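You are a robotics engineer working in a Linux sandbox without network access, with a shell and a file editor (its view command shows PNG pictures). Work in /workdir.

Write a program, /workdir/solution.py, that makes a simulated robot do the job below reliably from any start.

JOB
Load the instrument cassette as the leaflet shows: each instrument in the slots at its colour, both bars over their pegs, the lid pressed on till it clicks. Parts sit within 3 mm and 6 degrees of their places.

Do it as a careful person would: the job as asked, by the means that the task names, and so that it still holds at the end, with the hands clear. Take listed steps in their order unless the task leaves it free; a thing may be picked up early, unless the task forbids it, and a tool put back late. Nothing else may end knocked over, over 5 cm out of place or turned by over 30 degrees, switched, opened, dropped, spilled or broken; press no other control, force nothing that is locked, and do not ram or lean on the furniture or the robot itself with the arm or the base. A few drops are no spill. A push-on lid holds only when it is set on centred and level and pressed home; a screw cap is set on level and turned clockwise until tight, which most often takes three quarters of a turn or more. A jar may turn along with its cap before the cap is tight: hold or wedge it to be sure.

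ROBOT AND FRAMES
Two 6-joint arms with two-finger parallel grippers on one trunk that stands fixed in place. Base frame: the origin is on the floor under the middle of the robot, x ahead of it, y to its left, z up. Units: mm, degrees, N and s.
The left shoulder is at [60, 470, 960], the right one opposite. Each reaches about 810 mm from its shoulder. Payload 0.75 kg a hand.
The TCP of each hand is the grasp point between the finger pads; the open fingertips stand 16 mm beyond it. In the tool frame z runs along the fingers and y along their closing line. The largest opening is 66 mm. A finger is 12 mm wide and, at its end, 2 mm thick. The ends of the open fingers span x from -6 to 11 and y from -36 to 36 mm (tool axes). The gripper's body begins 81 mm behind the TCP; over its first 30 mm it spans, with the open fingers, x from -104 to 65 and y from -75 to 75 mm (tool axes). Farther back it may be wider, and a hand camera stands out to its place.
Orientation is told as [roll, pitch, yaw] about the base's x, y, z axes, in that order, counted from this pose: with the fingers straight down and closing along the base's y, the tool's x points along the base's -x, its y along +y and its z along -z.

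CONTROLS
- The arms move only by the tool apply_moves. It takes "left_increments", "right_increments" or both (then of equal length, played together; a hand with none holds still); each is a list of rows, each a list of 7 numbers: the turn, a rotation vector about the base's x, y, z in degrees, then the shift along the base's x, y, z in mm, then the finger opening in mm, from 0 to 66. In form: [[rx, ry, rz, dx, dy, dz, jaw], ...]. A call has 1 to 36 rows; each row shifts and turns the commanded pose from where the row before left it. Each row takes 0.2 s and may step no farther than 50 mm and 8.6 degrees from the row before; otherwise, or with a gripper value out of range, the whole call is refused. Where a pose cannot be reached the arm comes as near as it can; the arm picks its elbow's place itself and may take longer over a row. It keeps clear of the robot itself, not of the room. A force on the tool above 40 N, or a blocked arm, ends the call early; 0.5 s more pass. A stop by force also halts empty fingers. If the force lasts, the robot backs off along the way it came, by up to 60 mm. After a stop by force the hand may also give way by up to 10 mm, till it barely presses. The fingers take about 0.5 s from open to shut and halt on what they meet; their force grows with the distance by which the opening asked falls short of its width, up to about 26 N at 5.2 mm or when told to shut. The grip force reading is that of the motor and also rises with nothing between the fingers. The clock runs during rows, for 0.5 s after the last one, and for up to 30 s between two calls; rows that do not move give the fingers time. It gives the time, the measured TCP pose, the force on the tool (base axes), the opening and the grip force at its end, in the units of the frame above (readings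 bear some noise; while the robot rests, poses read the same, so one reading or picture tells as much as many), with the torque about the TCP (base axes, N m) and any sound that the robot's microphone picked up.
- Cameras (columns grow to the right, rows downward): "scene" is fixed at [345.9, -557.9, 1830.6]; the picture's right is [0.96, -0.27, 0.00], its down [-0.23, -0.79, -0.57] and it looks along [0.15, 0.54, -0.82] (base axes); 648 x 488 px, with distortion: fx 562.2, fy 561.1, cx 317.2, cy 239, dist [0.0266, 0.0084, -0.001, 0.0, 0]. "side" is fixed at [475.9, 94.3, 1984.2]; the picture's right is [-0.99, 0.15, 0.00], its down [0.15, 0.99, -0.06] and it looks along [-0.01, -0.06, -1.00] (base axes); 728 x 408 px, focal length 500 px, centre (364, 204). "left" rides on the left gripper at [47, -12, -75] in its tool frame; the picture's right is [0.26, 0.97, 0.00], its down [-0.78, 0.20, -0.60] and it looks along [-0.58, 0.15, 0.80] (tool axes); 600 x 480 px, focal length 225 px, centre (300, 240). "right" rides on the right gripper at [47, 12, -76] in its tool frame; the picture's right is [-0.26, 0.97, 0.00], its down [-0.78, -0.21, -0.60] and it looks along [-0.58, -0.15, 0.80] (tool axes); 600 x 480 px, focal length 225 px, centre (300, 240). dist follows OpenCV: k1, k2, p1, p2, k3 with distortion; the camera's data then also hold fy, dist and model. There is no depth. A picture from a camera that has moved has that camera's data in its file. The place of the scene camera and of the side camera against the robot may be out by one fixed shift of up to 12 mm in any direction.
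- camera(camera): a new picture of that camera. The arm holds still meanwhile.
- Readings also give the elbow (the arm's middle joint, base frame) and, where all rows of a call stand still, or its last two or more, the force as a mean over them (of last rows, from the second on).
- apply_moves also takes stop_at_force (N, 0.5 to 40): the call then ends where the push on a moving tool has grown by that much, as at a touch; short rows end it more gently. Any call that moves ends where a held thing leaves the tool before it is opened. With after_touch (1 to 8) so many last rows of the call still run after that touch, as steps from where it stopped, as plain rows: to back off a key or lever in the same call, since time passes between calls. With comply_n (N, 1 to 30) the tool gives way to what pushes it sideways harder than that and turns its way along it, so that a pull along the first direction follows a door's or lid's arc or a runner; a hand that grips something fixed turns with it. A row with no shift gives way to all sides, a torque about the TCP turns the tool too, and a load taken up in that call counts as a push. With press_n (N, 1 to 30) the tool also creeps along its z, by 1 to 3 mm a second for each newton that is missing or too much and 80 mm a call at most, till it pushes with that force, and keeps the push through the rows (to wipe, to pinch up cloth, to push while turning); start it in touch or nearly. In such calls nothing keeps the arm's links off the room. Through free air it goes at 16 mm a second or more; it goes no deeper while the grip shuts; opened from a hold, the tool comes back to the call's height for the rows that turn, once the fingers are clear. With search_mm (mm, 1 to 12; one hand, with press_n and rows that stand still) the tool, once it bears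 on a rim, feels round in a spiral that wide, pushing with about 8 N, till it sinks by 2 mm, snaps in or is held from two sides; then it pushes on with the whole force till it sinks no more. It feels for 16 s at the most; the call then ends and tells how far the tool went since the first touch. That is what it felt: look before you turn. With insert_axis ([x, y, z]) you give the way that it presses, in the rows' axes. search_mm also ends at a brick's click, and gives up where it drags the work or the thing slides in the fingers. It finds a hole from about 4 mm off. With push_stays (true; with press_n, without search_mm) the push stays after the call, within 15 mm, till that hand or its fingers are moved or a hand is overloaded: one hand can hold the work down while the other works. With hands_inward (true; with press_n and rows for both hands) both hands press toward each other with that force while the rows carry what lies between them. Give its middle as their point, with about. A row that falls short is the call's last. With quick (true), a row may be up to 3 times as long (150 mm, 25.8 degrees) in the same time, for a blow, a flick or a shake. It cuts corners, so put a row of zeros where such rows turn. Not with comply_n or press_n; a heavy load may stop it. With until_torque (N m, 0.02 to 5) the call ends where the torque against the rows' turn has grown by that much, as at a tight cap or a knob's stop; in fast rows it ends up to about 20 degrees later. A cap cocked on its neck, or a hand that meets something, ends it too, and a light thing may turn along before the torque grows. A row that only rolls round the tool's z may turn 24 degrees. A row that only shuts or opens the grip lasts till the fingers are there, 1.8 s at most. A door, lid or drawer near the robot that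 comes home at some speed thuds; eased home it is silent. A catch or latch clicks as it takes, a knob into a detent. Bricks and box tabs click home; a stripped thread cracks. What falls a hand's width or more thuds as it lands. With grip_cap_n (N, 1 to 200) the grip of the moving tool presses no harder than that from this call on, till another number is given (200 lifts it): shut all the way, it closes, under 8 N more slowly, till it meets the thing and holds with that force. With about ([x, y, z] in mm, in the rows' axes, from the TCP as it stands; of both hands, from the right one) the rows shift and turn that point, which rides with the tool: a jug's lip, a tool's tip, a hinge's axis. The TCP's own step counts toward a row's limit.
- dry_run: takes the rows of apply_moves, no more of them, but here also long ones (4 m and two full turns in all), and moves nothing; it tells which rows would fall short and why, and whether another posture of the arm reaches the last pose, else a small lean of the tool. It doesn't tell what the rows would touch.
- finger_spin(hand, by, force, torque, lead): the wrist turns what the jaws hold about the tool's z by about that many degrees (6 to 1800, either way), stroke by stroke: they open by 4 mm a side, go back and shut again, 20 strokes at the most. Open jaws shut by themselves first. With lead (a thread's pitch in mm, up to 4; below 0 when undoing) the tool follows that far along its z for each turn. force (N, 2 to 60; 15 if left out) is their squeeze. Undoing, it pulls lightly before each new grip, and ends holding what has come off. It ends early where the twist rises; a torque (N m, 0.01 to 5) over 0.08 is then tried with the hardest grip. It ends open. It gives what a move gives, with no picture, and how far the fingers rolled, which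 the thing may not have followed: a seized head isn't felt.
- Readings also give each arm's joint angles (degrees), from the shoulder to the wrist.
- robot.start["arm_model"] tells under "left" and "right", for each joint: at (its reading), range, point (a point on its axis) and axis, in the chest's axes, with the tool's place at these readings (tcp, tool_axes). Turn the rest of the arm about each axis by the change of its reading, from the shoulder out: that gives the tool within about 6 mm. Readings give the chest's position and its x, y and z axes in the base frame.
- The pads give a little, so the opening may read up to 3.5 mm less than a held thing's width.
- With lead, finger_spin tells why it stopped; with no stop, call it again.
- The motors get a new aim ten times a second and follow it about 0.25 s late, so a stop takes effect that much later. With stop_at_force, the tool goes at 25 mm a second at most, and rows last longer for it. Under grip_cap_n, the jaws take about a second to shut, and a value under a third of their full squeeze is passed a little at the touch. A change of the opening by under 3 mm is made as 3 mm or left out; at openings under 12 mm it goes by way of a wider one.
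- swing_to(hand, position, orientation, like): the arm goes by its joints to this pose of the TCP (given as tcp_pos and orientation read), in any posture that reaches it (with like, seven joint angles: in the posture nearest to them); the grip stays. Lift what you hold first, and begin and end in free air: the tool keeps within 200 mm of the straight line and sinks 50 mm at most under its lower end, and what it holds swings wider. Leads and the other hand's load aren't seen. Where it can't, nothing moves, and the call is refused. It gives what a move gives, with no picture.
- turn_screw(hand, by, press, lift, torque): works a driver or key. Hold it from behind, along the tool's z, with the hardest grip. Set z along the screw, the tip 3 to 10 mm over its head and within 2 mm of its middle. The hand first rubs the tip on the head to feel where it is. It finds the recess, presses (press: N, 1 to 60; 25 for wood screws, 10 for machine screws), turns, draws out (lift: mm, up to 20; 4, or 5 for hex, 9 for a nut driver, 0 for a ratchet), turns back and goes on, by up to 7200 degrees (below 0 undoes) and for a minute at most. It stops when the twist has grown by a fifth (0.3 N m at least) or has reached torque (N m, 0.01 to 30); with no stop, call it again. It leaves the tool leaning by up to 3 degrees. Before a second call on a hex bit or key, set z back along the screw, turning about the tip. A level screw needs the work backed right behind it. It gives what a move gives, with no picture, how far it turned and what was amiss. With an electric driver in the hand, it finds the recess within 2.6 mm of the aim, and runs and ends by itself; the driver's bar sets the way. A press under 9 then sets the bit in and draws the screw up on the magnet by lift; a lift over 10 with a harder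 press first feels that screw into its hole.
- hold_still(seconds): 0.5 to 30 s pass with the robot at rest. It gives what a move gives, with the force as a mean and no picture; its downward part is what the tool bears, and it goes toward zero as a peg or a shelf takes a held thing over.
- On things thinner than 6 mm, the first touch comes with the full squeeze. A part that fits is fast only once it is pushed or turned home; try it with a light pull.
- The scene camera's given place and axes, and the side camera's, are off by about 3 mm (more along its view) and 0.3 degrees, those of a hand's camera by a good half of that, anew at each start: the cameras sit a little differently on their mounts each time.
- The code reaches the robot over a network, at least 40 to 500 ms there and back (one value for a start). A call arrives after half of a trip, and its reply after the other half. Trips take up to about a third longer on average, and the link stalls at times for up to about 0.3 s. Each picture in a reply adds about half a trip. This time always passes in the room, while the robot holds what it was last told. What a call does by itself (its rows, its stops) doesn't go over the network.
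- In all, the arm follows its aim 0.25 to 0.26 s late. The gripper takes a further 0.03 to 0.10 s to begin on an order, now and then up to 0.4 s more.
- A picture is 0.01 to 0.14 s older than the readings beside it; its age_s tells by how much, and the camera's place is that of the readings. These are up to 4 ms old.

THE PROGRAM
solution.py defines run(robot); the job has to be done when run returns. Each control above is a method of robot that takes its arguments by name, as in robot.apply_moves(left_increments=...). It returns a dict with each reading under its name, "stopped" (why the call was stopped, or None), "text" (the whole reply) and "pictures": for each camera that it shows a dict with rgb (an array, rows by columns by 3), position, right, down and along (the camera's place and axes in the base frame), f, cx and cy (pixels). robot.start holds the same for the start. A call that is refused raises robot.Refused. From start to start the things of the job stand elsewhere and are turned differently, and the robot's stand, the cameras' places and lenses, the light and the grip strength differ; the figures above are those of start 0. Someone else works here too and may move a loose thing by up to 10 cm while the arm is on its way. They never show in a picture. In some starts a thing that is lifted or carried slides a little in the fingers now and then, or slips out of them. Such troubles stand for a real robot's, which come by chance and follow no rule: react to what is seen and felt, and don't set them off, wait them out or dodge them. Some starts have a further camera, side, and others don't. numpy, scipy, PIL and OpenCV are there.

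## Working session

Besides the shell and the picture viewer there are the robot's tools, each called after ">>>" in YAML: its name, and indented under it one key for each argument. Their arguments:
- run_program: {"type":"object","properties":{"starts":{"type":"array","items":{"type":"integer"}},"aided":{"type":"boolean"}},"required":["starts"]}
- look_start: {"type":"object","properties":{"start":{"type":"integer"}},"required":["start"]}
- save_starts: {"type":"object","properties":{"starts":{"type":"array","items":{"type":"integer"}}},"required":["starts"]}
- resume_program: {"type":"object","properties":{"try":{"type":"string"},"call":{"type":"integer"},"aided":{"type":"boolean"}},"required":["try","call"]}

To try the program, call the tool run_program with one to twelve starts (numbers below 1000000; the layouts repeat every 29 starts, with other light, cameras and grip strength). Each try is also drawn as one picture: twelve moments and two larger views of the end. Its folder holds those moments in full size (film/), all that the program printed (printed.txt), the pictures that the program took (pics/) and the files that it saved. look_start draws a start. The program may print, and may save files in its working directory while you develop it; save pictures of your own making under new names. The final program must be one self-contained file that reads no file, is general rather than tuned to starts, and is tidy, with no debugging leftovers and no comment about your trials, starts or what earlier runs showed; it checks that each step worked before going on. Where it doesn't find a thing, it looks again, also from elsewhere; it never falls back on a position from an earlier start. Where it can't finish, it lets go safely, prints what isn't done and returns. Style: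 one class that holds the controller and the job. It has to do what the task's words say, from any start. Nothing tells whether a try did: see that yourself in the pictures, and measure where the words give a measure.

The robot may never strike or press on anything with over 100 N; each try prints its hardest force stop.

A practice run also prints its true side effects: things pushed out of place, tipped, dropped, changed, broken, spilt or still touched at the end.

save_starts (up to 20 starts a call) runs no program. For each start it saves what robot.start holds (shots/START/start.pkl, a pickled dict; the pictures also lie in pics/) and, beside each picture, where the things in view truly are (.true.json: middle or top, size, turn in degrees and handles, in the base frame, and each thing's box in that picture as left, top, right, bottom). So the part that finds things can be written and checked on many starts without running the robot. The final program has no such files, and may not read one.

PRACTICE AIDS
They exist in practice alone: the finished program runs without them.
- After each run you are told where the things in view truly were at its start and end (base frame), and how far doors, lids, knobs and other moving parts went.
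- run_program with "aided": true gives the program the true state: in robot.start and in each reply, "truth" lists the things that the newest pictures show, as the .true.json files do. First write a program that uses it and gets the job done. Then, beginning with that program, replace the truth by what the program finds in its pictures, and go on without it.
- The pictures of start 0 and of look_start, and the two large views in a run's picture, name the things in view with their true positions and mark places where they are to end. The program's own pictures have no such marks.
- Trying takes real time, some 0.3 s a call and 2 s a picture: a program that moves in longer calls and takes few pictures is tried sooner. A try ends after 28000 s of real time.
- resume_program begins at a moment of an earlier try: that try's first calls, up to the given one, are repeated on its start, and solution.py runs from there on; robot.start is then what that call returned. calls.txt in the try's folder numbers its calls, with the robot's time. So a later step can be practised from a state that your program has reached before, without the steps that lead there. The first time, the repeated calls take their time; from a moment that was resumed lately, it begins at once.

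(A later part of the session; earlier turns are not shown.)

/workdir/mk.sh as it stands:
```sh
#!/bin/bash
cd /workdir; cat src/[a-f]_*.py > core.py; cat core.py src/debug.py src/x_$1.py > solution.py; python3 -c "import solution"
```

```bash
cd /workdir && cat src/c_vision.py src/d_parts.py
```

```text
    # ---------------------------------------------------------------- pictures

    def new_view(self, name, picture):
        """An undistorted, white-balanced picture with its camera's pose and the part of it left free."""
        focal = np.array([picture["f"], picture.get("fy", picture["f"])], float)
        centre = np.array([picture["cx"], picture["cy"]]) - 0.5
        rgb = np.asarray(picture["rgb"], np.float32)
        if np.any(picture.get("dist")):
            matrix = np.array([[focal[0], 0, centre[0]], [0, focal[1], centre[1]], [0, 0, 1]])
            rgb = cv2.undistort(rgb, matrix, np.array(picture["dist"], float))
        high, low = rgb.max(2), rgb.min(2)
        pale = (low > 0.75 * high) & (high > np.percentile(high, 60)) & (high < 250)
        if pale.sum() > 500:
            white = np.median(rgb[pale], axis=0)
            rgb = rgb * (white.mean() / white)
        view = SimpleNamespace(name=name, rgb=rgb, focal=focal, centre=centre, tints={},
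                               free=np.ones(rgb.shape[:2], np.float32))
        if name in self.arms:
            arm = self.arms[name]
            view.pose = arm.mount
            for piece in (BLADE, KNUCKLE, RACK):
                for side in (1, -1):
                    corners = project(view, (piece + (0, arm.width / 2, 0)) * (1, side, 1))
                    cv2.fillConvexPoly(view.free, cv2.convexHull(np.round(corners).astype(np.int32)), 0)
            view.free = cv2.erode(view.free, np.ones((5, 5), np.uint8))
            view.pose = self.tool(arm) @ arm.mount
        else:
            view.pose = self.left.base @ frame([picture[k] for k in ("right", "down", "along")],
                                               picture["position"])
        return view

    def snap(self, name):
        return self.new_view(name, self.robot.camera(camera=name)["pictures"][name])

    @staticmethod
    def tint(view, colour):
        """How strongly each pixel shows the colour, and whether it is of that colour at all."""
        if colour not in view.tints:
            r, g, b = cv2.split(cv2.GaussianBlur(view.rgb, (0, 0), 0.6))
            angle = np.radians(HUES[colour])
            u, v = r - (g + b) / 2, (g - b) * 0.866
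            along, beside = u * np.cos(angle) + v * np.sin(angle), v * np.cos(angle) - u * np.sin(angle)
            spread = 0.21 if colour in ("red", "orange", "yellow") else 0.4
            strength = (along * np.clip(2.5 - 1.5 * np.abs(beside) / (spread * np.abs(along) + 2), 0, 1)).clip(0)
            strength = (strength / (np.maximum(np.maximum(r, g), b) + 60)).astype(np.float32)
            view.tints[colour] = strength, (strength > (0.17 if colour == "teal" else 0.19)) * view.free
        return view.tints[colour]

    @staticmethod
    def find_holes(view, plane, extent):
        """Centres (x, y in the plane) of the dark holes seen on a plane, within the extent."""
        steps = np.arange(-extent, extent, 0.5)
        pixels = project(view, carry(plane, np.stack(np.meshgrid(steps, steps, [0.0]), -1)[:, :, 0]))
        grey = np.log(sample(view.rgb.mean(2), pixels) + 10)
        core = cv2.GaussianBlur(grey, (0, 0), 2.2)
        response = cv2.GaussianBlur(grey, (0, 0), 3.6) - core
        peaks = (response == cv2.dilate(response, np.ones((9, 9), np.uint8))) & (response > 0.012)
        free = cv2.erode(sample(view.free, pixels), np.ones((15, 15), np.uint8), borderValue=0)
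        rows, columns = np.nonzero(peaks & (free > 0.99))
        if not len(rows):
            return np.zeros((0, 2))
        circle = 9 * np.exp(2j * np.pi * np.arange(16) / 16)
        ring = sample(core, np.stack([columns[:, None] + circle.real, rows[:, None] + circle.imag], -1))
        ring -= core[rows, columns, None]
        whole = ring.min(1) > 0.6 * ring.mean(1)
        fine = []
        for dr, dc in ((0, 1), (1, 0)):
            before, at, after = (response[rows + k * dr, columns + k * dc] for k in (-1, 0, 1))
            fine.append((after - before) / (2 * (2 * at - before - after) + 1e-9))
        return (np.column_stack([columns + fine[0], rows + fine[1]]) / 2 - extent)[whole]

    @staticmethod
    def number_holes(points):
        """Which points form a square lattice of about unit pitch, and the map onto its cells."""
        distances, neighbours = cKDTree(points).query(points, 5)
        links = (points[neighbours[:, 1:]] - points[:, None]) @ (1, 1j)
        regular = np.abs(distances[:, 1:] - 1) < 0.2
        seeds = sorted(np.nonzero(regular.sum(1) >= 3)[0], key=lambda i: length(points[i]) - 2 * regular[i].sum())
        best = np.zeros(len(points), bool), None
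        for seed in seeds[:48:8]:
            angle = np.degrees(np.angle(np.sum(links[seed][regular[seed]] ** 4)) / 4)
            mapping = (turn(z=-angle) @ shift(*-points[seed]))[np.ix_([0, 1, 3], [0, 1, 3])]
            for radius in (1.6, 2.5, 4, 6, 9, 13, 26, 26):
                cells = cv2.perspectiveTransform(points[None], mapping)[0]
                used = np.linalg.norm(cells - np.round(cells), axis=1) < (0.25 if radius < 10 else 0.12)
                used &= np.linalg.norm(cells, axis=1) < radius
                spread = np.ptp(np.round(cells[used]), axis=0).min() if used.any() else 0
                if used.sum() >= 16 and spread >= 3:
                    found = cv2.findHomography(points[used], np.round(cells[used]))[0]
                    mapping = mapping if found is None else found
                elif used.sum() >= 4 and spread >= 1:
                    known = np.column_stack([points[used], np.ones(used.sum())])
                    mapping[:2] = np.linalg.lstsq(known, np.round(cells[used]), rcond=None)[0].T
            if used.sum() > best[0].sum():
                best = used, mapping
        return best

    def fit_holes(self, view, guess, doubt, pattern, marks, walled=False):
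        """Pose of a perforated plate near the guess (doubt: by how many mm that is likely off).

        The lattice repeats, so each step of it is scored by the holes that are and aren't seen and by
        the marks (colour: points on the plate). Returns score, pose and the holes seen, or None.
        """
        extent = 125
        points = self.find_holes(view, guess, extent)
        used, mapping = self.number_holes(points / HOLE_PITCH) if len(points) >= 25 else (np.zeros(1), None)
        if used.sum() < 25:
            return None
        cells = np.round(cv2.perspectiveTransform(points[None, used] / HOLE_PITCH, mapping)[0])
        pixels = project(view, carry(guess, np.pad(points[used], ((0, 0), (0, 1)))))

        def adjusted(pose, holes, seen, **options):
            fit = least_squares(lambda step: (project(view, carry(nudged(pose, step), holes)) - seen).ravel(),
                                np.zeros(6), **options)
            return nudged(pose, fit.x), np.linalg.norm(fit.fun.reshape(-1, 2), axis=1)

        holes = np.pad((cells - mapping[:2, 2] / mapping[2, 2]) * HOLE_PITCH, ((0, 0), (0, 1)))
        lattice = adjusted(guess @ turn(z=-heading(mapping[:, 0])), holes, pixels, method="lm")[0]
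        steps = np.mgrid[-12:13, -12:13, 0:1].reshape(3, -1).T[:, None] * HOLE_PITCH
        steps = steps + wrapped(holes[0] - pattern[0], HOLE_PITCH)
        eye = (inverse(lattice) @ view.pose)[:3, 3] - steps

        high, low = view.rgb.max(2), view.rgb.min(2)
        plain = cv2.erode((high - low < 0.15 * (high + 60)).astype(np.float32), np.ones((3, 3), np.uint8))

        def showing(spots, mask):
            visible = sample(view.free * mask, project(view, carry(lattice, spots + steps))) > 0.5
            if walled:
                rim = spots + (eye - spots) * (RIM[2] - spots[:, 2:]) / (eye - spots)[..., 2:]
                visible &= np.all(np.abs(rim[..., :2]) < RIM[:2] - 6.5, -1)
            return visible & np.all(np.abs(spots + steps) < extent - 4, -1)

        distances, match = cKDTree(holes).query(pattern + steps, distance_upper_bound=1)
        visible = showing(pattern, plain)
        matched = sum(showing(spots, self.tint(view, colour)[1]).sum(1) for colour, spots in marks.items())
        marked = matched + showing(np.vstack(list(marks.values())), plain).sum(1)
        away = project(view, carry(lattice, steps[:, 0])) - project(view, guess[:3, 3])
        away = np.linalg.norm(away / view.focal, axis=1) * length((view.pose - guess)[:3, 3])
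        scores = (np.sum(visible * (1.5 * (distances < 1) - 0.5), 1) + 2.5 * matched - marked
                  - np.minimum(2 * (away / doubt) ** 2, 14 + away / 10))
        second, best = np.argsort(scores)[-2:]
        seen = distances[best] < 1
        self.last_holes = round(scores[best] - scores[second]), int(seen.sum()), int(visible[best].sum()), int(matched[best]), int(marked[best])
        needed = max(25, 0 if walled else 0.6 * visible[best].sum())
        if scores[best] < scores[second] + 4 or seen.sum() < needed or matched[best] < 0.4 * marked[best] - 2:
            return None
        pose, errors = adjusted(lattice @ shift(*steps[best, 0]), pattern[seen], pixels[match[best, seen]],
                                loss="cauchy", f_scale=0.2)
        good = errors < 0.7
        return (scores[best], pose, pattern[seen][good]) if good.sum() >= max(25, 0.7 * seen.sum()) else None

    # ---------------------------------------------------------------- calibration

    def calibrate(self, arm):
        """Fit joint offsets, camera mount and the arm's place to its sightings of the floor."""
        sightings = arm.sightings[:7] + arm.sightings[7:][-14:]
        start = arm.base

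        def model(x):
            return (turn(z=x[3]) @ shift(*x[:3]) @ start, np.concatenate([[0], x[4:9]]),
                    nudged(arm.given_mount, x[9:]))

        def misfit(x):
            base, offsets, mount = model(x)
            errors = [gap(base @ self.chain(arm, s.q + offsets)[0] @ mount @ s.seen, s.place)
                      * s.weights * (3 if s is sightings[-1] else 1) for s in sightings]
            return np.concatenate(errors + [x / ([30] * 3 + [3] + [1, 1, 2.5, 2.5, 2.5] + [1.7] * 3 + [0.17] * 3)])

        first = np.concatenate([np.zeros(4), arm.offsets[1:], gap(arm.mount, arm.given_mount)])
        arm.base, arm.offsets, arm.mount = model(least_squares(misfit, first, method="lm", xtol=1e-4, ftol=1e-4).x)

    def sight_floor(self, arm, view):
        """If the view shows the cassette's floor, note whether it has moved, and calibrate on it."""
        marks = {colour: np.array([(x, y + side, 0) for x in (-9, 0, 9) for side in (-5.5, 5.5)])
                 for colour, y in self.slots.items()}
        for part in self.parts[:-1]:
            if part.done:
                marks[part.colour] = carry(part.home, np.outer(np.linspace(-0.85, 0.85, 8), part.half * (1, 0, 0)))
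        novice = len(arm.sightings) < 4
        found = self.fit_holes(view, self.cassette, 15 if novice else 3, FLOOR_HOLES, marks, walled=True)
        if found is None:
            return False
        _, pose, holes = found
        middle = shift(*holes.mean(0))
        error = gap(pose @ middle, self.cassette @ middle)
        self.last_floor = error
        if not novice and max(abs(error[2]), 2 * length(error[3:5])) > 3:
            self.move_cassette(pose)
            return True
        if not novice and max(length(error[:2]), 2.5 * abs(error[5])) > 1.1:
            self.move_cassette(nudged(self.cassette @ middle, error * (1, 1, 0, 0, 0, 1)) @ inverse(middle))
        narrowest = np.sqrt(np.linalg.eigvalsh(np.cov(holes[:, :2].T))[0])
        tilt = 0.04 + 0.08 * length((view.pose - pose @ middle)[:3, 3]) / narrowest / np.sqrt(len(holes))
        arm.sightings.append(SimpleNamespace(
            q=arm.q, seen=inverse(view.pose) @ pose @ middle, place=self.cassette @ middle,
            weights=1 / np.array([0.25, 0.25, 0.3, tilt, tilt, 0.06])))
        self.calibrate(arm)
        view.pose = self.tool(arm) @ arm.mount
        return True

    def move_cassette(self, pose):
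        """Note that the cassette, with all that lies in it, has come to this pose."""
        for part in self.parts:
            if part.pose is not None and self.over_cassette(part.pose):
                part.pose = pose @ inverse(self.cassette) @ part.pose
        self.cassette = pose

    def over_cassette(self, pose):
        return bool(np.all(np.abs(carry(inverse(self.cassette), pose[:3, 3])[:2]) < RIM[:2]))

    def find_tags(self, view):
        """The cassette's pose from its row of colour tags, or None."""
        level = view.pose[2, 3] - 500
        blobs = []
        for colour in INSTRUMENTS:
            mask = self.tint(view, colour)[1].astype(np.uint8)
            count, labels, boxes, _ = cv2.connectedComponentsWithStats(mask)
            for i in np.nonzero(boxes[1:, 4] > 25)[0] + 1:
                points = on_level(view, np.argwhere(labels == i)[:, ::-1], level)[:, :2]
                sides = np.sqrt(12 * np.linalg.eigvalsh(np.cov(points.T)).clip(0))
                if sides[1] < 2.2 * sides[0]:
                    blobs.append((points.mean(0), np.sqrt(sides.prod()), colour))
        rows = []
        for first, size, colour in blobs:
            for last, _, other in blobs:
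                step = (last - first) / 5
                if other == colour or not 0.6 < size / max(length(step), 1e-6) < 1.15:
                    continue
                row = [min(blobs, key=lambda b: length(b[0] - first - k * step)) for k in range(6)]
                worst = max(length(b[0] - first - k * step) for k, b in enumerate(row))
                scale = SLOT_PITCH / length(step)
                middle = np.append((first + last) / 2, level)
                middle = view.pose[:3, 3] + (middle - view.pose[:3, 3]) * scale
                in_reach = length(carry(inverse(self.left.base), middle) - self.left.points[1]) < 850
                if len({b[2] for b in row}) == 6 and worst * scale < 5 and in_reach and step[1] > 0:
                    rows.append((worst * scale, shift(*middle) @ turn(z=heading(step) - 90), [b[2] for b in row]))
        return min(rows, key=lambda row: row[0])[1:] if rows else None

    # ---------------------------------------------------------------- finding the parts

    @staticmethod
    def new_part(name, kind, colour):
        half = HALF[kind]
        if kind == "instrument":
            hull = np.array([(x, *radius * spoke[:2]) for spoke in CIRCLE
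                             for x, radius in [(-54.3, 2.6), (-45, 5.5), (45, 5.5), (54.3, 2.6)]])
        else:
            hull = np.vstack([np.sign(CIRCLE) * (half - 3) + 3 * CIRCLE + (0, 0, z) for z in (-half[2], half[2])])
        return SimpleNamespace(name=name, kind=kind, colour=colour, half=half, hull=hull, home=None,
                               pose=None, done=False, missed=[])

    def search(self, view, part, near, radius):
        """Rough poses of the best matches for the part's coloured body within the radius, the best first."""
        mask = self.tint(view, part.colour)[1].copy()
        for other in self.parts:
            if other is not part and other.colour == part.colour and other.pose is not None:
                axis = project(view, carry(other.pose, np.outer(np.linspace(-0.9, 0.9, 20), other.half * (1, 0, 0))))
                if sample(mask, axis[None]).sum() > 0.8 * sample(view.free, axis[None]).sum() + 0.1:
                    outline = project(view, carry(other.pose, block(-other.half - 2, other.half + 2)))
                    cv2.fillConvexPoly(mask, cv2.convexHull(np.round(outline).astype(np.int32)), 0)
        long, wide = part.half[:2]
        steps = np.arange(-radius - long, radius + long + 1, 2.0)
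        grid = np.stack(np.meshgrid(steps, steps, [0.0]), -1)[:, :, 0] + near[:3, 3]
        pixels = project(view, grid)
        coloured, free = sample(mask, pixels), sample(view.free, pixels)
        if coloured.sum() < 0.4 * long * wide:
            return
        window = tuple(slice(max(k.min() - int(long), 0), k.max() + int(long)) for k in np.nonzero(coloured))
        grid, coloured, free = grid[window], coloured[window], free[window]
        span = np.arange(-int(long / 2) - 6, int(long / 2) + 7) * 2.0
        angles, scores = heading(near[:, 0]) + np.arange(-90, 90, 3), []
        for angle in angles:
            spot = (span[None] + 1j * span[:, None]) * np.exp(-1j * np.radians(angle))
            outside = np.maximum(np.abs(spot.real) - long, np.abs(spot.imag) - wide)
            core, flank = (outside < -1).astype(np.float32), (np.abs(outside - 8) < 3).astype(np.float32)
            scores.append(cv2.filter2D(2 * coloured - free, -1, core / core.sum(), borderType=cv2.BORDER_CONSTANT)
                          - cv2.filter2D(coloured, -1, flank / flank.sum(), borderType=cv2.BORDER_CONSTANT))
        distance = np.linalg.norm(grid - near[:3, 3], axis=-1)
        score = np.max(scores, 0) - np.where(distance > radius, 9, 0.1 * distance / radius)
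        for _ in range(3):
            at = np.unravel_index(score.argmax(), score.shape)
            if score[at] < 0.4:
                return
            if distance[at] < radius - 3:
                yield shift(*grid[at]) @ turn(z=angles[np.argmax([layer[at] for layer in scores])])
            score[np.linalg.norm(grid - grid[at], axis=-1) < long] = 0

    def trace(self, view, part, pose, reach):
        """Points of the part's outline at this pose, and the colour edges found within reach (mm) of them."""
        corners = project(view, carry(pose, part.hull))
        ring = cv2.convexHull(corners.astype(np.float32), returnPoints=False)[:, 0]
        sides = corners[np.roll(ring, -1)] - corners[ring]
        ends = np.cumsum(np.linalg.norm(sides, axis=1))
        marks = np.linspace(0, ends[-1], 300, endpoint=False)
        side = np.searchsorted(ends, marks, "right")
        back = ((ends[side] - marks) / np.linalg.norm(sides[side], axis=1))[:, None]
        points = part.hull[ring[side]] * back + part.hull[np.roll(ring, -1)[side]] * (1 - back)
        normals = unit(sides[side][:, ::-1] * (1, -1))
        if part.kind == "bar":
            rims = project(view, carry(pose, BAR_HOLES)).reshape(2, -1, 2)
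            points = np.vstack([points, BAR_HOLES])
            normals = np.vstack([normals, *unit(rims.mean(1, keepdims=True) - rims)])
        pixels = project(view, carry(pose, points))
        limit = np.maximum(reach * view.focal[0] / carry(inverse(view.pose) @ pose, points)[:, 2:].clip(30), 3.5)
        offsets = np.arange(-limit.max() - 2, limit.max() + 2.1, 0.5)
        probes = pixels[:, None] + normals[:, None] * offsets[:, None]
        profile, free = sample(self.tint(view, part.colour)[0], probes), sample(view.free, probes) > 0.99
        fall = (profile[:, :-4] - profile[:, 4:]) * free[:, :-4] * free[:, 4:]
        before, peak, after, offsets = fall[:, :-2], fall[:, 1:-1], fall[:, 2:], offsets[3:-3]
        merit = peak * (peak >= before) * (peak > after) * (before > 0) * (after > 0) * (np.abs(offsets) < limit)
        at = np.argmax(merit * (1 - 0.3 * (offsets / limit) ** 2), 1)
        fine = 0.25 * (after - before) / np.maximum(2 * peak - before - after, 1e-6)
        edge, found = offsets[at] + fine[np.arange(len(at)), at], merit.max(1) > 0.045
        visible = sample(view.free, pixels[None])[0] > 0.99
        return points[found], (pixels + normals * edge[:, None])[found], normals[found], visible.sum()

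    @staticmethod
    def sharpened(view, edges, normals):
        """The edge points moved along their normals to where the colours of both sides mix evenly."""
        offsets = np.arange(-2.5, 2.6, 0.25)[:, None]
        for _ in range(2):
            colours = sample(view.rgb, edges[:, None] + normals[:, None] * offsets)
            colours -= 0.6 * colours.mean(2, keepdims=True)
            colours -= colours[:, -3:].mean(1, keepdims=True)
            inner = colours[:, :3].mean(1, keepdims=True)
            share = np.sum(colours * inner, 2) / (np.sum(inner ** 2, 2) + 1e-6)
            edges = edges + normals * (0.625 * np.sum(share.clip(0.3, 0.7) - 0.5, 1, keepdims=True)).clip(-1.5, 1.5)
        return edges

    def fit_outline(self, view, part, guess, held=False):
        """How well the part's outline fits near the guess, and its pose; or None.

        An outline tells little about the roll, and little about height and pitch unless both ends
        are in sight: what it doesn't tell is kept from the guess unless that is clearly wrong.
        """
        def posed(x):
            return guess @ nudged(np.eye(4), x[:6])

        def misfit(x):
            errors = np.sum((project(view, carry(posed(x), points)) - edges) * normals, 1) + x[6]
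            return np.sign(errors) * softness * np.sqrt(np.log1p((errors / softness) ** 2))

        doubts = np.array((2.5, 1, 1.5, 1.5, 2, 1, 1) if held else (8, 8, 8, 2, 2.5, 8, 1), float)
        axis = unit(project(view, carry(guess, (1, 0, 0))) - project(view, guess[:3, 3]))
        x, height = np.zeros(7), doubts[2]
        for reach, softness in [(7, 3.0), (4, 1.5), (2, 0.7), (1.6, 0.7), (1.2, 0.5)]:
            points, edges, normals, visible = self.trace(view, part, posed(x), reach)
            if len(points) < 40:
                return None
            if reach <= 2:
                edges, doubts[6] = self.sharpened(view, edges, normals), 0.4
            whole = all(length(normals[end * points[:, 0] > 0] @ axis) > 1.4 for end in (1, -1))
            doubts[2] = height if whole else 0.05
            x = least_squares(lambda x: np.concatenate([misfit(x) / 1.3, x / doubts]), x, method="lm",
                              xtol=1e-4, ftol=1e-4).x
            if reach == 2:
                self.free_fit = x.copy()
                if held:
                    kept = 0 if whole and part.kind == "bar" else 2
                else:
                    kept = 2.5 if whole else 90
                doubts[3:5] = np.where(np.abs(x[3:5]) < (5, kept), 0.02, doubts[3:5])
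        support = np.sum(np.abs(misfit(x)) < 0.6)
        self.last_fit = (len(points), int(support), int(visible), round(float(x[6]), 2), int(whole)), edges
        score = support - visible - 70 * x[6] ** 2 if held else support + 50 * whole
        return (score, posed(x)) if support > max(40, 0.45 * visible) else None

    def fit_lid(self, view, guess, doubt):
        """How well the lid's perforation fits near the guess, either way round, and its pose; or None."""
        marks = {"teal": np.array([(x, y, 2 * HALF["lid"][2]) for x in (-4, 4) for y in (-20, -10, 0, 10, 20)])}
        fits = (self.fit_holes(view, guess @ turn(z=angle) @ PLATE, doubt, LID_HOLES, marks) for angle in (0, 180))
        return best_of((fit[0], fit[1] @ inverse(PLATE)) for fit in fits if fit)

    def spot(self, view, part, near, radius, rises=(0,)):
        """Take the part's pose from the view if it lies within the radius, about so much higher."""
        def first_fit(rise):
            fits = (self.fit_lid(view, guess, 6) if part.kind == "lid" else self.fit_outline(view, part, guess)
                    for guess in self.search(view, part, shift(z=rise) @ near, radius))
            return next(filter(None, fits), None)

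        fit = best_of(map(first_fit, rises))
        if fit:
            part.pose = fit[1]
        return bool(fit)

    def spot_in_hand(self, arm, view):
        """Take the pose of the load from the view; it may have slid down between the fingers."""
        def fit_at(rise):
            guess = tool @ arm.held @ shift(z=rise)
            fit = self.fit_lid(view, guess, 3) if part.kind == "lid" else self.fit_outline(view, part, guess, True)
            return fit and (fit[0] + 35 * (rise == 0), fit[1])

        part, tool = arm.load, self.tool(arm)
        best = best_of(map(fit_at, (0, -8) if part.kind == "lid" else (0, -3.5, -7, -10.5, 3)))
        if best:
            arm.held = inverse(tool) @ best[1]
        return bool(best)
```

```bash
cd /workdir && cat src/e_plan.py
```

```text
    # ---------------------------------------------------------------- looking around

    @staticmethod
    def posture(head, lean, roll=0.0):
        """Fingers leaning toward the heading with the camera on top, rolled about that heading."""
        return turn(z=head) @ turn(x=roll) @ turn(y=-lean) @ turn(z=180) @ FINGERS_DOWN

    def vantage(self, arm, point, distance, head, lean=28.0, row=215.0):
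        """A reachable pose that shows the point in that row of the picture, as steeply as may be."""
        picture = self.robot.start["pictures"][arm.name]
        sight = unit([0.0, (row - picture["cy"]) / picture["f"], 1.0]) * distance
        outward = unit((point - carry(arm.base, arm.points[1]))[:2])
        for extra, turned in product(range(0, 60, 4), (0, 25, -25)):
            goal = turn(outward[1] * extra, -outward[0] * extra) @ self.posture(head + turned, lean)
            goal[:3, 3] = point - carry(goal @ arm.mount, sight)
            if self.solve(arm, goal, spare=8) is not None:
                return goal
        return None

    def look(self, arm):
        """A picture from the hand, used first to keep the calibration and the cassette's pose up to date."""
        view, lid = self.snap(arm.name), self.parts[-1]
        lying = lid.pose is not None and self.other(arm).load is not lid
        covered = arm.load is lid or (lying and self.over_cassette(lid.pose))
        view.shows_floor = not covered and self.sight_floor(arm, view)
        return view

    def look_from_above(self, arm, point, distance, row):
        """Go over the point and look at it; None if the arm can't."""
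        goal = self.vantage(arm, point, distance, heading(self.tool(arm)[:, 0]) if arm.load else arm.head, row=row)
        if goal is None:
            return None
        self.take_over(arm)
        self.travel(arm, goal, None if arm.load else 66)
        return self.look(arm)

    def park(self, arm):
        """Take the arm out of the way, ahead of its shoulder."""
        shoulder = arm.points[1]
        goal = arm.base @ shift(shoulder[0] + 290, 0.9 * shoulder[1], shoulder[2] + 170)
        self.travel(arm, goal @ self.posture(-np.sign(shoulder[1]) * 90, 15))
        arm.parked = True

    def find_cassette(self):
        """Scan the table for the row of tags and make the cassette's frame the common one."""
        arm = self.left
        for x, y in [(470, 70), (400, 70), (560, 70), (470, 250), (470, -110)]:
            goal = self.vantage(arm, carry(arm.base, (x, y, arm.points[1][2] - 50)), 330, arm.head, row=130)
            if goal is None:
                continue
            self.travel(arm, goal)
            found = self.find_tags(self.snap(arm.name))
            if found is not None:
                for each in self.arms.values():
                    each.base = inverse(found[0]) @ each.base
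                self.slots = {colour: (k - 2.5) * SLOT_PITCH for k, colour in enumerate(found[1])}
                return
        raise RuntimeError("the cassette wasn't found")

    def study_floor(self, arm):
        """Look at the cassette's floor from several sides to calibrate the arm."""
        for turned, lean, distance in [(0, 28, 270), (45, 28, 200), (20, 45, 170), (-20, 20, 170), (0, 25, 140)]:
            goal = self.vantage(arm, np.zeros(3), distance, arm.head + turned, lean)
            if goal is not None:
                self.travel(arm, goal)
                self.look(arm)
        if len(arm.sightings) < 2:
            raise RuntimeError("the %s hand couldn't see the cassette's floor" % arm.name)

    def find_cassette_again(self, arm):
        """Look at the cassette's floor from above, and from farther off if it isn't there."""
        for distance, x, y in [(220, 0, 0), (300, -40, 0), (260, 0, 80), (260, 0, -80), (260, 80, 0), (260, -80, 0)]:
            view = self.look_from_above(arm, carry(self.cassette, (x, y, 0)), distance, row=130)
            if view is not None and view.shows_floor:
                return
        raise RuntimeError("the cassette's floor can't be seen")

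    def survey(self, wanted):
        """Look round the board, nearest places first and then from closer by, until all wanted parts are seen."""
        places, rises = [carry(self.cassette, (x, y, 10)) for x, y in LOOKOUTS], (0,)
        if wanted[0].pose is not None:
            self.searches += 1
            last, rises = np.append(wanted[0].pose[:2, 3], places[0][2]), (0, -11, 13, 26)
            places.sort(key=lambda place: length(place - last))
            places.insert(0, last + carry(turn(z=110 * self.searches), (25, 0, 0)))
        for (distance, row), place in product([(280, 165), (200, 120)], places):
            arm = self.left if carry(inverse(self.cassette), place)[1] > -140 else self.right
            view = self.look_from_above(arm, place, distance, row)
            if view is not None:
                wanted = [part for part in wanted
                          if not self.spot(view, part, shift(*place) @ self.bearing(part), 240, rises)]
            if not wanted:
                return
        raise RuntimeError("not found: " + ", ".join(part.name for part in wanted))

    def bearing(self, part):
        """The way that the part pointed when last seen, or else the way that it is to point."""
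        return turn(z=heading((self.cassette @ part.home if part.pose is None else part.pose)[:, 0]))

    def other(self, arm):
        return self.right if arm is self.left else self.left

    def take_over(self, arm):
        """Leave the board to this arm."""
        if not self.other(arm).parked:
            self.park(self.other(arm))

    # ---------------------------------------------------------------- keeping clear

    def hand_points(self, *jaws):
        """Points of the blades at these openings, and of the rest of the hand at the first of them."""
        blades = np.vstack([filled(BLADE, (3, 4, 24)) + (0, jaw / 2, 0) for jaw in jaws])
        knuckle = KNUCKLE + (0, jaws[0] / 2, 0)
        return np.vstack([blades, blades * (1, -1, 1)]), np.vstack([knuckle, knuckle * (1, -1, 1), self.body])

    def obstacles(self, skipped):
        """Boxes (pose, half sizes) that stand on the board, but for what is gripped of the skipped part."""
        boxes = [(shift(), RIM * (1, 1, 0))]
        for side in (1, -1):
            boxes += [(shift(x=side * (RIM[0] - 1.5)), (1.5, RIM[1], RIM[2])),
                      (shift(y=side * (RIM[1] - 1.5)), (RIM[0], 1.5, RIM[2])),
                      (shift(x=side * COMB_X), (4, PEG_Y + 4, COMB_TOP)),
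                      (shift(side * COMB_X, PEG_Y), (2.5, 2.5, PEG_TOP + 2)),
                      (shift(side * COMB_X, -PEG_Y), (2.5, 2.5, PEG_TOP + 2))]
        boxes = [(self.cassette @ pose, half) for pose, half in boxes] + self.supports
        for part in self.parts:
            if part.pose is not None and part is not skipped:
                boxes.append((part.pose, part.half))
                if part.kind == "lid":
                    boxes.append((part.pose @ PLATE, RIM * (1, 1, 0)))
        return boxes

    def clearance(self, tool, jaws, part, pose):
        """How far the hand is above everything at these openings, when at the part that lies at this pose."""
        fingers, body = (carry(tool, points) for points in self.hand_points(*jaws))
        ground = min(BOARD, carry(pose, part.hull)[:, 2].min())
        points = np.vstack([fingers, body - (0, 0, 5)])
        margins = np.repeat([1.5, 7.0], [len(fingers), len(body)])[:, None]
        least = points[:, 2].min() - ground
        for box, half in self.obstacles(part) + [(pose @ PLATE, RIM * (1, 1, 0))] * (part.kind == "lid"):
            local = carry(inverse(box), points)
            over = np.all(np.abs(local[:, :2]) < margins + half[:2], 1)
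            if over.any():
                least = min(least, local[over, 2].min() - half[2])
        return least

    def raised(self, arm, tool, margin=14.0):
        """The pose lifted until hand and load are above everything."""
        points = list(self.hand_points(arm.jaw))
        if arm.load is not None:
            points.append(carry(arm.held, arm.load.hull))
            if arm.load.kind == "lid":
                points.append(carry(arm.held @ PLATE, block(-RIM * (1, 1, 0) - (0, 0, TAB_DEPTH), RIM * (1, 1, 0))))
        top = max(box[2, 3] + half[2] for box, half in self.obstacles(arm.load))
        return self.lifted(arm, tool, max(0.0, top + margin - carry(tool, np.vstack(points))[:, 2].min()))

    def lifted(self, arm, tool, rise):
        """The pose so much higher, and drawn in toward the shoulder if the arm's reach needs it."""
        tool = shift(z=rise) @ tool
        inward = unit(carry(arm.base, arm.points[1])[:2] - tool[:2, 3])
        for step in range(0, 150, 2):
            if self.solve(arm, shift(*inward * step) @ tool, spare=1) is not None:
                return shift(*inward * step) @ tool
        return tool

    def travel(self, arm, goal, jaw=None):
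        """Rise clear of everything, set the fingers and go to the goal; by the joints if the way is long."""
        arm.parked = False
        clear = self.raised(arm, self.tool(arm))
        if arm.aim is not None and clear[2, 3] > self.tool(arm)[2, 3] + 2:
            self.move(arm, clear)
        arm.jaw = float(jaw or arm.jaw)
        goal = self.raised(arm, goal)
        q = self.solve(arm, goal)
        if q is None:
            raise RuntimeError("a pose is out of the %s arm's reach" % arm.name)
        if arm.aim is None:
            self.swing(arm, q)
            return
        if np.abs(q - arm.q).max() > (150 if arm.load else 70):
            margin = 150 if arm.load else 70
            self.move(arm, self.raised(arm, self.tool(arm), margin), stride=36)
            high = self.solve(arm, self.raised(arm, goal, margin), q)
            self.swing(arm, q if high is None else high)
        self.move(arm, goal, stride=36)
```

```bash
cd /workdir && cat src/f_job.py src/debug.py src/x_chaos.py
```

```text
    # ---------------------------------------------------------------- choosing a grip

    @staticmethod
    def squared(part, held, across):
        """The part's pose in the hand once the fingers have closed on it along its axis across."""
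        if part.kind == "instrument":
            square = np.cross(held[:3, 0], unit(held[:3, 0] * (1, 0, 1)))
        else:
            square = np.cross(held[:3, across], (0, np.sign(held[1, across]), 0))
        square *= np.degrees(np.arcsin(length(square))) / max(length(square), 1e-9)
        held = shift(*PAD) @ turn(*square) @ shift(*-PAD) @ held
        if part.kind == "bar":
            held = held @ shift(z=part.half[1] * np.sin(np.radians(abs(square @ held[:3, 0]))))
        held[1, 3] = 0.0
        return held

    def new_grip(self, part, side, offset, lean, roll, skew, depth):
        """The tool in the part's frame, and the part in the hand."""
        tool = turn(z=side) @ shift(offset) @ self.posture(skew, lean, roll) @ shift(*-PAD)
        tool = shift(z=-depth - carry(tool, BLADE[:2])[:, 2].min()) @ tool
        across = 0 if side % 180 else 1
        return SimpleNamespace(tool=tool, held=self.squared(part, inverse(tool), across), across=across, offset=offset,
                               width=2 * part.half[across], jaw=None, extra=0.15 * (abs(roll) + abs(skew)))

    def reaches(self, arm, tool):
        """Joint readings for the pose if the arm can come down to it from above, or None."""
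        q = self.solve(arm, shift(z=20) @ tool, spare=3)
        return None if q is None else self.solve(arm, tool, q, spare=3)

    def goals(self, arm, part):
        """Where to put the part, each with a cost: its place, or else a stop from which to take it anew."""
        home = self.cassette @ part.home
        if part.kind == "instrument":
            return [(abs(roll), home @ turn(x=roll)) for roll in (0, 10, -10, 20, -20)]
        goals = [(0, home), (0, home @ turn(z=180))]
        if part.kind == "bar":
            goals += [(25, self.cassette @ turn(z=corner) @ shift(60, 0, RIM[2] + part.half[2]) @ turn(z=angle))
                      for corner in (45, 135, 225, 315) for angle in (90, -90)]
        elif arm is self.right:
            outward = heading(home[:3, 3] - carry(arm.base, arm.points[1]))
            for short, angle in product((15, 35, 55, 70), outward + np.add.outer((0, 90, 180, 270), (15, -15)).ravel()):
                turns = wrapped(angle - heading(part.pose[:, 0])), wrapped(angle - heading(home[:, 0]), 180)
                goals.append((10 + short / 8 + abs(turns[0]) / 30 + abs(turns[1]) / 10,
                              shift(*home[:3, 3] + carry(turn(z=outward), (-short, 0, 5))) @ turn(z=angle)))
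        return [(cost, goal) for cost, goal in goals if cost == 0 or length((goal - part.pose)[:3, 3]) > 40]

    def plan(self, part):
        """The arm, grip and goal that cost least of those within reach and clear of everything, if any."""
        options = []
        for arm in self.arms.values():
            outward = part.pose[:3, 3] - carry(arm.base, arm.points[1])
            if length(outward) > 850:
                continue
            for side, offset, lean, roll, skew, depth in product(
                    (0, 180, 90, 270) if part.kind == "lid" else (0, 180), GRIP_OFFSETS[part.kind],
                    (30, 22, 36, 41, 45, 12), (0, -6, 6, -13, 13, -20, 20), (0, -8, 8, -16, 16, -24, 24),
                    TIP_DEPTHS[part.kind]):
                facing = np.cos(np.radians(side + heading(part.pose[:, 0]) - heading(outward)))
                cost = (6 * (arm is self.right) + (side % 180 != 0) * (12 + 4 * abs(skew)) + 40 * (facing < -0.2)
                        + 0.25 * abs(offset - GRIP_OFFSETS[part.kind][0]) + 0.3 * abs(lean - 30)
                        + (roll ** 2 + skew ** 2) / 25 + 0.2 * abs(roll) + 0.4 * abs(skew) - 4 * depth
                        + 6 * part.missed.count((arm.name, offset)))
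                options.append((cost, arm, (side, offset, lean, roll, skew, depth)))
        best = np.inf, (None, None, None)
        for cost, arm, option in sorted(options, key=lambda option: option[0]):
            if cost >= best[0]:
                break
            grip = self.new_grip(part, *option)
            tool = part.pose @ grip.tool
            first = self.reaches(arm, tool)
            if first is None:
                continue
            jaws = (min(grip.width + grip.extra + slack, 66.0) for slack in (12, 8, 5))
            grip.jaw = next((jaw for jaw in jaws
                             if self.clearance(tool, (jaw, grip.width), part, part.pose) > 0.5), None)
            for more, goal in self.goals(arm, part) if grip.jaw else ():
                tool = shift(z=DROP[part.kind]) @ goal @ inverse(grip.held)
                last = self.reaches(arm, tool) if cost + more < best[0] else None
                if (last is not None and abs(last[5] - first[5]) < 150
                        and self.clearance(tool, (grip.width + 4,), part, goal) > 0.5):
                    best = cost + more, (arm, grip, inverse(self.cassette) @ goal)
        return best[1]

    # ---------------------------------------------------------------- handling

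    def still_there(self, arm, part, within):
        """Look at the part again. False if it isn't where the grip was planned."""
        before = part.pose
        if not self.spot(self.look(arm), part, before, 30):
            self.survey([part])
            return False
        step = gap(part.pose, before)
        return length(step[:2]) < within and abs(step[2]) < 2 * within and length(step[3:]) < 6

    def pick(self, arm, part, grip):
        """Take the part and lift it. False if it turned out to lie elsewhere."""
        self.take_over(arm)
        self.travel(arm, part.pose @ grip.tool, min(grip.jaw + 8, 66))
        if not self.still_there(arm, part, 6):
            return False
        rise = part.half[2] + TIP_DEPTHS[part.kind][0] + 4
        self.move(arm, self.above(arm, part.pose @ grip.tool, rise))
        if not self.still_there(arm, part, 3):
            return False
        self.set_jaw(arm, grip.jaw, rest=1)
        goal, points = part.pose @ grip.tool, PAD + np.outer((20, -20), inverse(grip.tool)[:3, 0])
        for _ in range(3):
            self.settle(arm, self.above(arm, goal, rise), points, 1.0, 3.0)
            if self.lower(arm, goal, points) < 4:
                self.settle(arm, goal, points, 1.5, 6.0, tries=2)
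                if self.lower(arm, goal, points) < 2.5 and self.settle(arm, goal, points, 2.8, 9.0, tries=0):
                    self.set_jaw(arm, 0)
                    break
        if arm.jaw or not grip.width - 4.5 < arm.width < 1.1 * grip.width + grip.extra:
            part.missed.append((arm.name, grip.offset))
            raise RuntimeError("the fingers didn't get hold of it")
        arm.load, arm.held = part, self.squared(part, inverse(self.tool(arm)) @ part.pose, grip.across)
        self.move(arm, self.lifted(arm, self.tool(arm), 14), stride=8)
        return True

    def check_load(self, arm):
        """See how the load sits in the hand; tells whether the cassette was seen too."""
        view = self.look(arm)
        if arm.width < 5 or not self.spot_in_hand(arm, view):
            raise RuntimeError("it isn't in the hand as it should be")
        return view.shows_floor

    def insert(self, arm, goal):
        """Lower the load to the goal (in the cassette's frame); where it lands on something, try again."""
        part, kind = arm.load, arm.load.kind
        closing = kind == "lid" and length((goal - part.home)[:3, 3]) < 1

        def target(rise=0.0, along=0.0):
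            return self.cassette @ shift(z=rise) @ goal @ shift(along) @ inverse(arm.held)

        self.travel(arm, target())
        if not self.check_load(arm) and kind != "lid":
            self.find_cassette_again(arm)
            self.travel(arm, target())
        self.move(arm, self.raised(arm, target(), 8))
        for attempt, along in enumerate(NUDGES[kind]):
            if closing and attempt == 2:
                self.find_cassette_again(self.other(arm))
                self.take_over(arm)
                self.travel(arm, target())
            self.move(arm, self.above(arm, target(0, along), HOVER[kind] + 2))
            self.check_load(arm)
            ends = carry(arm.held, [(SPAN[kind], 0, 0), (-SPAN[kind], 0, 0)])
            self.settle(arm, self.above(arm, target(0, along), HOVER[kind]), ends, AIM[kind], 2.5, tries=12)
            if self.lower(arm, target(DROP[kind], along), ends) < ENTERED[kind] + min(attempt, 3) / 2:
                if kind == "instrument":
                    self.settle(arm, target(DROP[kind]), ends, 1.1, 5.0, tries=3)
                if not closing or self.press(arm):
                    return

    def let_go(self, arm):
        """Open the fingers just enough, and rise."""
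        if arm.load is not None:
            arm.load.pose, arm.load = self.tool(arm) @ arm.held, None
        self.set_jaw(arm, min(max(arm.width + 7, arm.jaw), 66))
        self.hoist(arm, 15)
        self.move(arm, self.raised(arm, self.tool(arm)), stride=14)

    def make_room(self, part):
        """Push the cassette a little away from a part that has come to lie against its wall."""
        arm, spot = self.left, carry(inverse(self.cassette), part.pose[:3, 3])
        if not 0 < np.max(np.abs(spot[:2]) - RIM[:2]) < 20 or spot[2] > 12:
            raise RuntimeError("there is no way to grip it")
        wall = self.cassette @ turn(z=90 * round(heading(spot) / 90))
        tip = self.posture(-45, 25) @ shift(*-BLADE[:2].mean(0))
        start, end = (shift(*carry(wall, (x, 0, RIM[2] - 9))) @ tip for x in (RIM[0] + 18, RIM[0] - 18))
        self.take_over(arm)
        self.travel(arm, start, 3)
        self.move(arm, start, end, start, stride=8)
        self.survey([part])

    def set_back(self, arm):
        """Lower the load to where it lay, or as near to that as the arm reaches."""
        goal = self.lifted(arm, arm.load.pose @ inverse(arm.held), 15)
        self.take_over(arm)
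        self.travel(arm, goal)
        self.move(arm, goal)
        self.lower(arm, shift(z=-14) @ goal, [PAD])

    def recover(self):
        """Free the hands after a mishap."""
        for arm in self.arms.values():
            if arm.aim is None or (arm.parked and arm.load is None):
                continue
            self.send(arm, [], rest=3)
            try:
                if arm.load is not None and arm.width > 5 and not self.clicked:
                    self.set_back(arm)
            finally:
                self.let_go(arm)

    # ---------------------------------------------------------------- the job

    def misplacement(self, part):
        """Sideways distance, height and turn of the part from its place."""
        pose = inverse(self.cassette) @ part.pose
        step = pose[:3, 3] - part.home[:3, 3]
        return length(step[:2]), step[2], abs(wrapped(heading(pose[:, 0]) - heading(part.home[:, 0]), 180))

    def judge(self, part):
        """Note whether the part lies in its place."""
        aside, height, turned = self.misplacement(part)
        if part.kind == "lid":
            part.done = self.clicked and aside < 6 and height < 3
        else:
            part.done = aside < 2.2 and -4 < height < 2.5 and turned < 3

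    def inspect(self, arm, parts):
        """Look at the parts from above and judge them."""
        middle = np.mean([part.pose[:3, 3] for part in parts], 0)
        view = self.look_from_above(arm, middle, 190, row=125) or self.look(arm)
        for part in parts:
            part.done = False
            if not self.spot(view, part, part.pose, 30):
                self.survey([part])
            self.judge(part)

    def load(self, part):
        """Bring the part to its place, and again if a look shows that it didn't get there."""
        upset = False
        for _ in range(10):
            try:
                if upset:
                    self.recover()
                    self.survey([part])
                    self.judge(part)
                    upset = False
                if part.done or self.clicked:
                    return
                arm, grip, goal = self.plan(part)
                if arm is None:
                    self.make_room(part)
                elif self.pick(arm, part, grip):
                    self.insert(arm, goal)
                    self.let_go(arm)
                    self.inspect(arm, [part])
            except (RuntimeError, self.robot.Refused) as trouble:
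                print("%s: %s" % (part.name, trouble))
                upset = True
        if not part.done:
            raise RuntimeError("giving up on the " + part.name)

    def prepare(self):
        """Find the cassette, calibrate both arms on it and find all parts."""
        self.park(self.right)
        self.find_cassette()
        for part in self.parts[:6]:
            part.home = shift(0, self.slots[part.colour], SLOT_Z)
        for part, side in zip(self.parts[6:8], (1, -1)):
            part.home = shift(side * COMB_X, 0, BAR_Z) @ turn(z=-90)
        self.parts[-1].home = shift(z=LID_Z) @ inverse(PLATE)
        for arm in (self.right, self.left):
            self.take_over(arm)
            self.study_floor(arm)
        self.survey(self.parts)
        for part in self.parts[:-1]:
            x, top = SUPPORTS[part.kind]
            self.supports += [(part.pose @ shift(side * x), (4, 16.5, top)) for side in (1, -1)]

    def load_layer(self, parts):
        """Load the parts, and see that they all lie right before anything goes on top of them."""
        for _ in range(3):
            for part in parts:
                if not part.done:
                    self.load(part)
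            self.inspect(self.left, parts)
            if all(part.done for part in parts):
                return
        raise RuntimeError("some parts couldn't be put in their places")

    def withdraw(self):
        """Let go of everything and take both arms out of the way."""
        for _ in range(3):
            try:
                self.recover()
                self.take_over(self.left)
                self.take_over(self.right)
                return
            except (RuntimeError, self.robot.Refused) as trouble:
                print(trouble)

    def run(self):
        try:
            self.prepare()
            self.load_layer(self.parts[:6])
            self.load_layer(self.parts[6:8])
            self.load(self.parts[8])
        except (RuntimeError, self.robot.Refused) as trouble:
            print(trouble)
        self.withdraw()
        undone = [part.name for part in self.parts if not part.done]
        print("Not in place: " + ", ".join(undone) if undone else "The cassette is loaded and closed.")


import pickle, traceback, time
np.set_printoptions(linewidth=200, precision=2, suppress=True)
def p6(T): return np.round(np.append(T[:3,3], [np.degrees(np.arcsin(T[2,1])), np.degrees(np.arcsin(T[2,0])), heading(T[:,0])]), 1)
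class Dbg(CassetteLoader):
    def __init__(s, robot):
        s.V = []; s.M = []; s.calls = 0; s.tag = ''; s.truth = None; s.f = open('log.txt', 'w'); s.last_holes = s.last_floor = s.last_fit = None
        super().__init__(robot)
    def log(s, *a): print('%3d' % s.calls, *a, file=s.f, flush=True)
    def say(s, *a): s.log(*a); print(*a)
    def accept(s, reply):
        super().accept(reply); s.calls += 1
        extra = [l for l in reply.get('text', '').split('\n') if l and not l.startswith(('left', 'right', 'chest', 'time'))]
        if reply['stopped'] or any('heard' in l and 'snap' not in l for l in extra): s.say('   !!', s.calls, reply['stopped'], '|', extra)
        elif extra: s.log('   text', extra)
    def snap(s, name):
        r = s.robot.camera(camera=name); s.calls += 1; v = s.new_view(name, r['pictures'][name]); s.truth = r.get('truth')
        a = s.arms.get(name)
        s.V.append(dict(name=name, tag=s.tag, pic=dict(r['pictures'][name], rgb=cv2.imencode('.png', np.asarray(r['pictures'][name]['rgb'], np.uint8), [cv2.IMWRITE_PNG_COMPRESSION, 2])[1]), truth=s.truth, call=s.calls, pose=v.pose, q=a and a.q, width=a and a.width, mount=a and a.mount, tools={k: s.tool(b) for k, b in s.arms.items()},
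                        cassette=s.cassette, held=a and a.held, load=a and a.load and a.load.name, parts={p.name: p.pose for p in s.parts}, fits=[]))
        v.index = len(s.V) - 1
        return v
    def sight_floor(s, arm, view):
        s.last_holes = s.last_floor = None; c = s.cassette; e = super().sight_floor(arm, view)
        s.log('    floor v%d' % view.index, arm.name[0], s.last_holes, s.last_floor, 'mount', gap(arm.mount, arm.given_mount)[:3])
        s.V[view.index]['pose'] = view.pose; s.V[view.index]['cassette'] = s.cassette
        if c is not s.cassette: (s.say if length((c - s.cassette)[:3, 3]) > 4 else s.log)('  CASSETTE MOVED', p6(s.cassette))
        return e
    def follow(s, arm, path):
        a = (s.calls, arm.name, arm.q, arm.side, arm.aim, arm.bias, path[-1], len(path)); super().follow(arm, path)
        s.M.append(a + (arm.q, arm.side, arm.aim))
    def spot(s, view, part, near, radius, rises=(0,)):
        s.last_fit = s.last_holes = None; ok = super().spot(view, part, near, radius, rises)
        s.log('   spot v%d' % view.index, part.name, ok and p6(inverse(s.cassette) @ part.pose), s.last_fit and (s.last_fit[0], s.free_fit[3:5]) or s.last_holes)
        s.V[view.index]['fits'].append((part.name, part.pose if ok else None))
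        return ok
    def spot_in_hand(s, arm, view):
        s.last_fit = s.last_holes = None; h = arm.held; ok = super().spot_in_hand(arm, view)
        s.log('   hand v%d' % view.index, ok, 'change', gap(inverse(h) @ arm.held, np.eye(4)), 'at', p6(inverse(s.cassette) @ s.tool(arm) @ arm.held), 'w', arm.width, s.last_fit and (s.last_fit[0], s.free_fit[:5]) or s.last_holes)
        s.V[view.index]['fits'].append((arm.load.name, s.tool(arm) @ arm.held if ok else None))
        return ok
    def plan(s, part):
        t = time.time(); arm, grip, goal = r = super().plan(part)
        if arm is None: s.log('NO PLAN', part.name, round(time.time() - t, 1)); return r
        z = grip.tool[:3, 2]
        s.log('PLAN', part.name, arm.name, 'z', z, 'y', grip.tool[:3, 1], 'off', round(carry(grip.tool, PAD)[0], 1), 'jaw', round(grip.jaw, 1), 'goal', p6(goal), round(time.time() - t, 1)); s.tag = part.name
        return r
    def settle(s, arm, goal, points, across, height, tries=6):
        e = lambda: (carry(s.tool(arm), points) - carry(goal, points)).ravel()
        e0 = e(); c = s.calls; ok = super().settle(arm, goal, points, across, height, tries)
        s.log('   settle', ok, s.calls - c, e0.round(1), '->', e().round(1), 'F', s.reply.get(arm.name + '_wrist_force'))
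        return ok
    def lower(s, arm, goal, points):
        c = s.calls; r = super().lower(arm, goal, points)
        s.log('   lower', round(r, 1), s.calls - c, (carry(s.tool(arm), points) - carry(goal, points)).ravel().round(1), 'F', s.reply.get(arm.name + '_wrist_force'))
        return r
    def send(s, arm, aims, rest=2, **o):
        super().send(arm, aims, rest, **o)
        if s.pressing: s.log('    push', s.reply.get(arm.name + '_wrist_force'), s.reply.get(arm.name + '_moment'), p6(inverse(s.cassette) @ s.tool(arm) @ arm.held), s.reply.get('heard'))
    pressing = False
    def press(s, arm):
        s.pressing = True
        try: return super().press(arm)
        finally: s.pressing = False
    def checkpoint(s):
        pickle.dump({k: v for k, v in vars(s).items() if k not in ('robot', 'f', 'V', 'M', 'reply', 'truth', 'last_fit') and not callable(v)}, open('ck_%d.pkl' % s.calls, 'wb'))
    def set_jaw(s, arm, opening, rest=4, **o):
        super().set_jaw(arm, opening, rest, **o)
        if rest > 2: s.log('   jaw', round(opening, 1), arm.width, s.reply.get(arm.name + '_grip_force'))
    def load(s, part):
        c = s.calls; n = len(s.V); s.checkpoint()
        try: super().load(part)
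        finally: (s.log if part.done and len(s.V) - n < 6 else s.say)(('ok' if part.done else 'FAILED'), part.name[:3], '%.1f %.1f' % s.misplacement(part)[:2], 'c%d' % c, 'p%d' % (len(s.V) - n))
    def dump(s):
        pickle.dump(dict(V=s.V, M=s.M, slots=s.slots, start={k: v for k, v in s.robot.start.items()}, arms={k: vars(a) for k, a in s.arms.items()}), open('log.pkl', 'wb'))
class Resumed:
    def __init__(s, robot, start): s._r = robot; s.start = start
    def __getattr__(s, n): return getattr(s._r, n)
RESUME = None
def run(robot):
    if RESUME:
        folder = '/workdir/runs/' + RESUME[0]
        k = Dbg(Resumed(robot, pickle.load(open(folder + '/log.pkl', 'rb'))['start']))
        vars(k).update(pickle.load(open(folder + '/ck_%d.pkl' % RESUME[1], 'rb')))
    else: k = Dbg(robot)
    try: body(k)
    except Exception: print('CRASH'); traceback.print_exc(file=k.f); raise SystemExit(1)
    finally: k.dump()
def body(k):
    rng = np.random.default_rng(int(np.asarray(k.robot.start['pictures']['left']['rgb']).sum()) % 100000)
    names = [p.name for p in k.parts]; w = np.array([1] * 6 + [1.6, 1.6, 2.2])
    drops = set(rng.choice(names, 3, replace=False, p=w / w.sum())); moves = set(rng.choice(names, 2, replace=False))
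    if RESUME: k.prepare = lambda: None; drops = moves = set()
    insert, load = k.insert, k.load
    def insert2(arm, goal):
        if arm.load.name in drops:
            drops.remove(arm.load.name); T = k.tool(arm); f = rng.uniform(0.1, 0.95)
            k.travel(arm, k.lifted(arm, nudged(T, gap(k.cassette @ goal @ inverse(arm.held), T) * f), 0))
            k.say('DROP', arm.load.name[:3], p6(k.tool(arm) @ arm.held)[[0, 1, 2, 5]], 'c%d' % k.calls)
            k.set_jaw(arm, 30); k.set_jaw(arm, 0)
            raise RuntimeError('')
        insert(arm, goal)
    def load2(part):
        if part.name in moves:
            moves.remove(part.name); a = rng.uniform(0, 6.3)
            part.pose = nudged(part.pose, np.array([np.cos(a), np.sin(a), 0, 0, 0, rng.uniform(-.4, .4)]) * rng.uniform(30, 100)); k.log('MOVE', part.name, p6(part.pose))
        load(part)
    recover = k.recover
    def recover2():
        k.checkpoint(); recover()
    k.insert, k.load, k.recover = insert2, load2, recover2
    k.run()
```

```bash
cd /workdir && ./mk.sh job && rm -rf src_v3 && cp -r src src_v3 && df -h . | tail -1 && du -sh runs
```

```text
/dev/vda        252G  4.3G   77G   6% /
2.6G	runs
```

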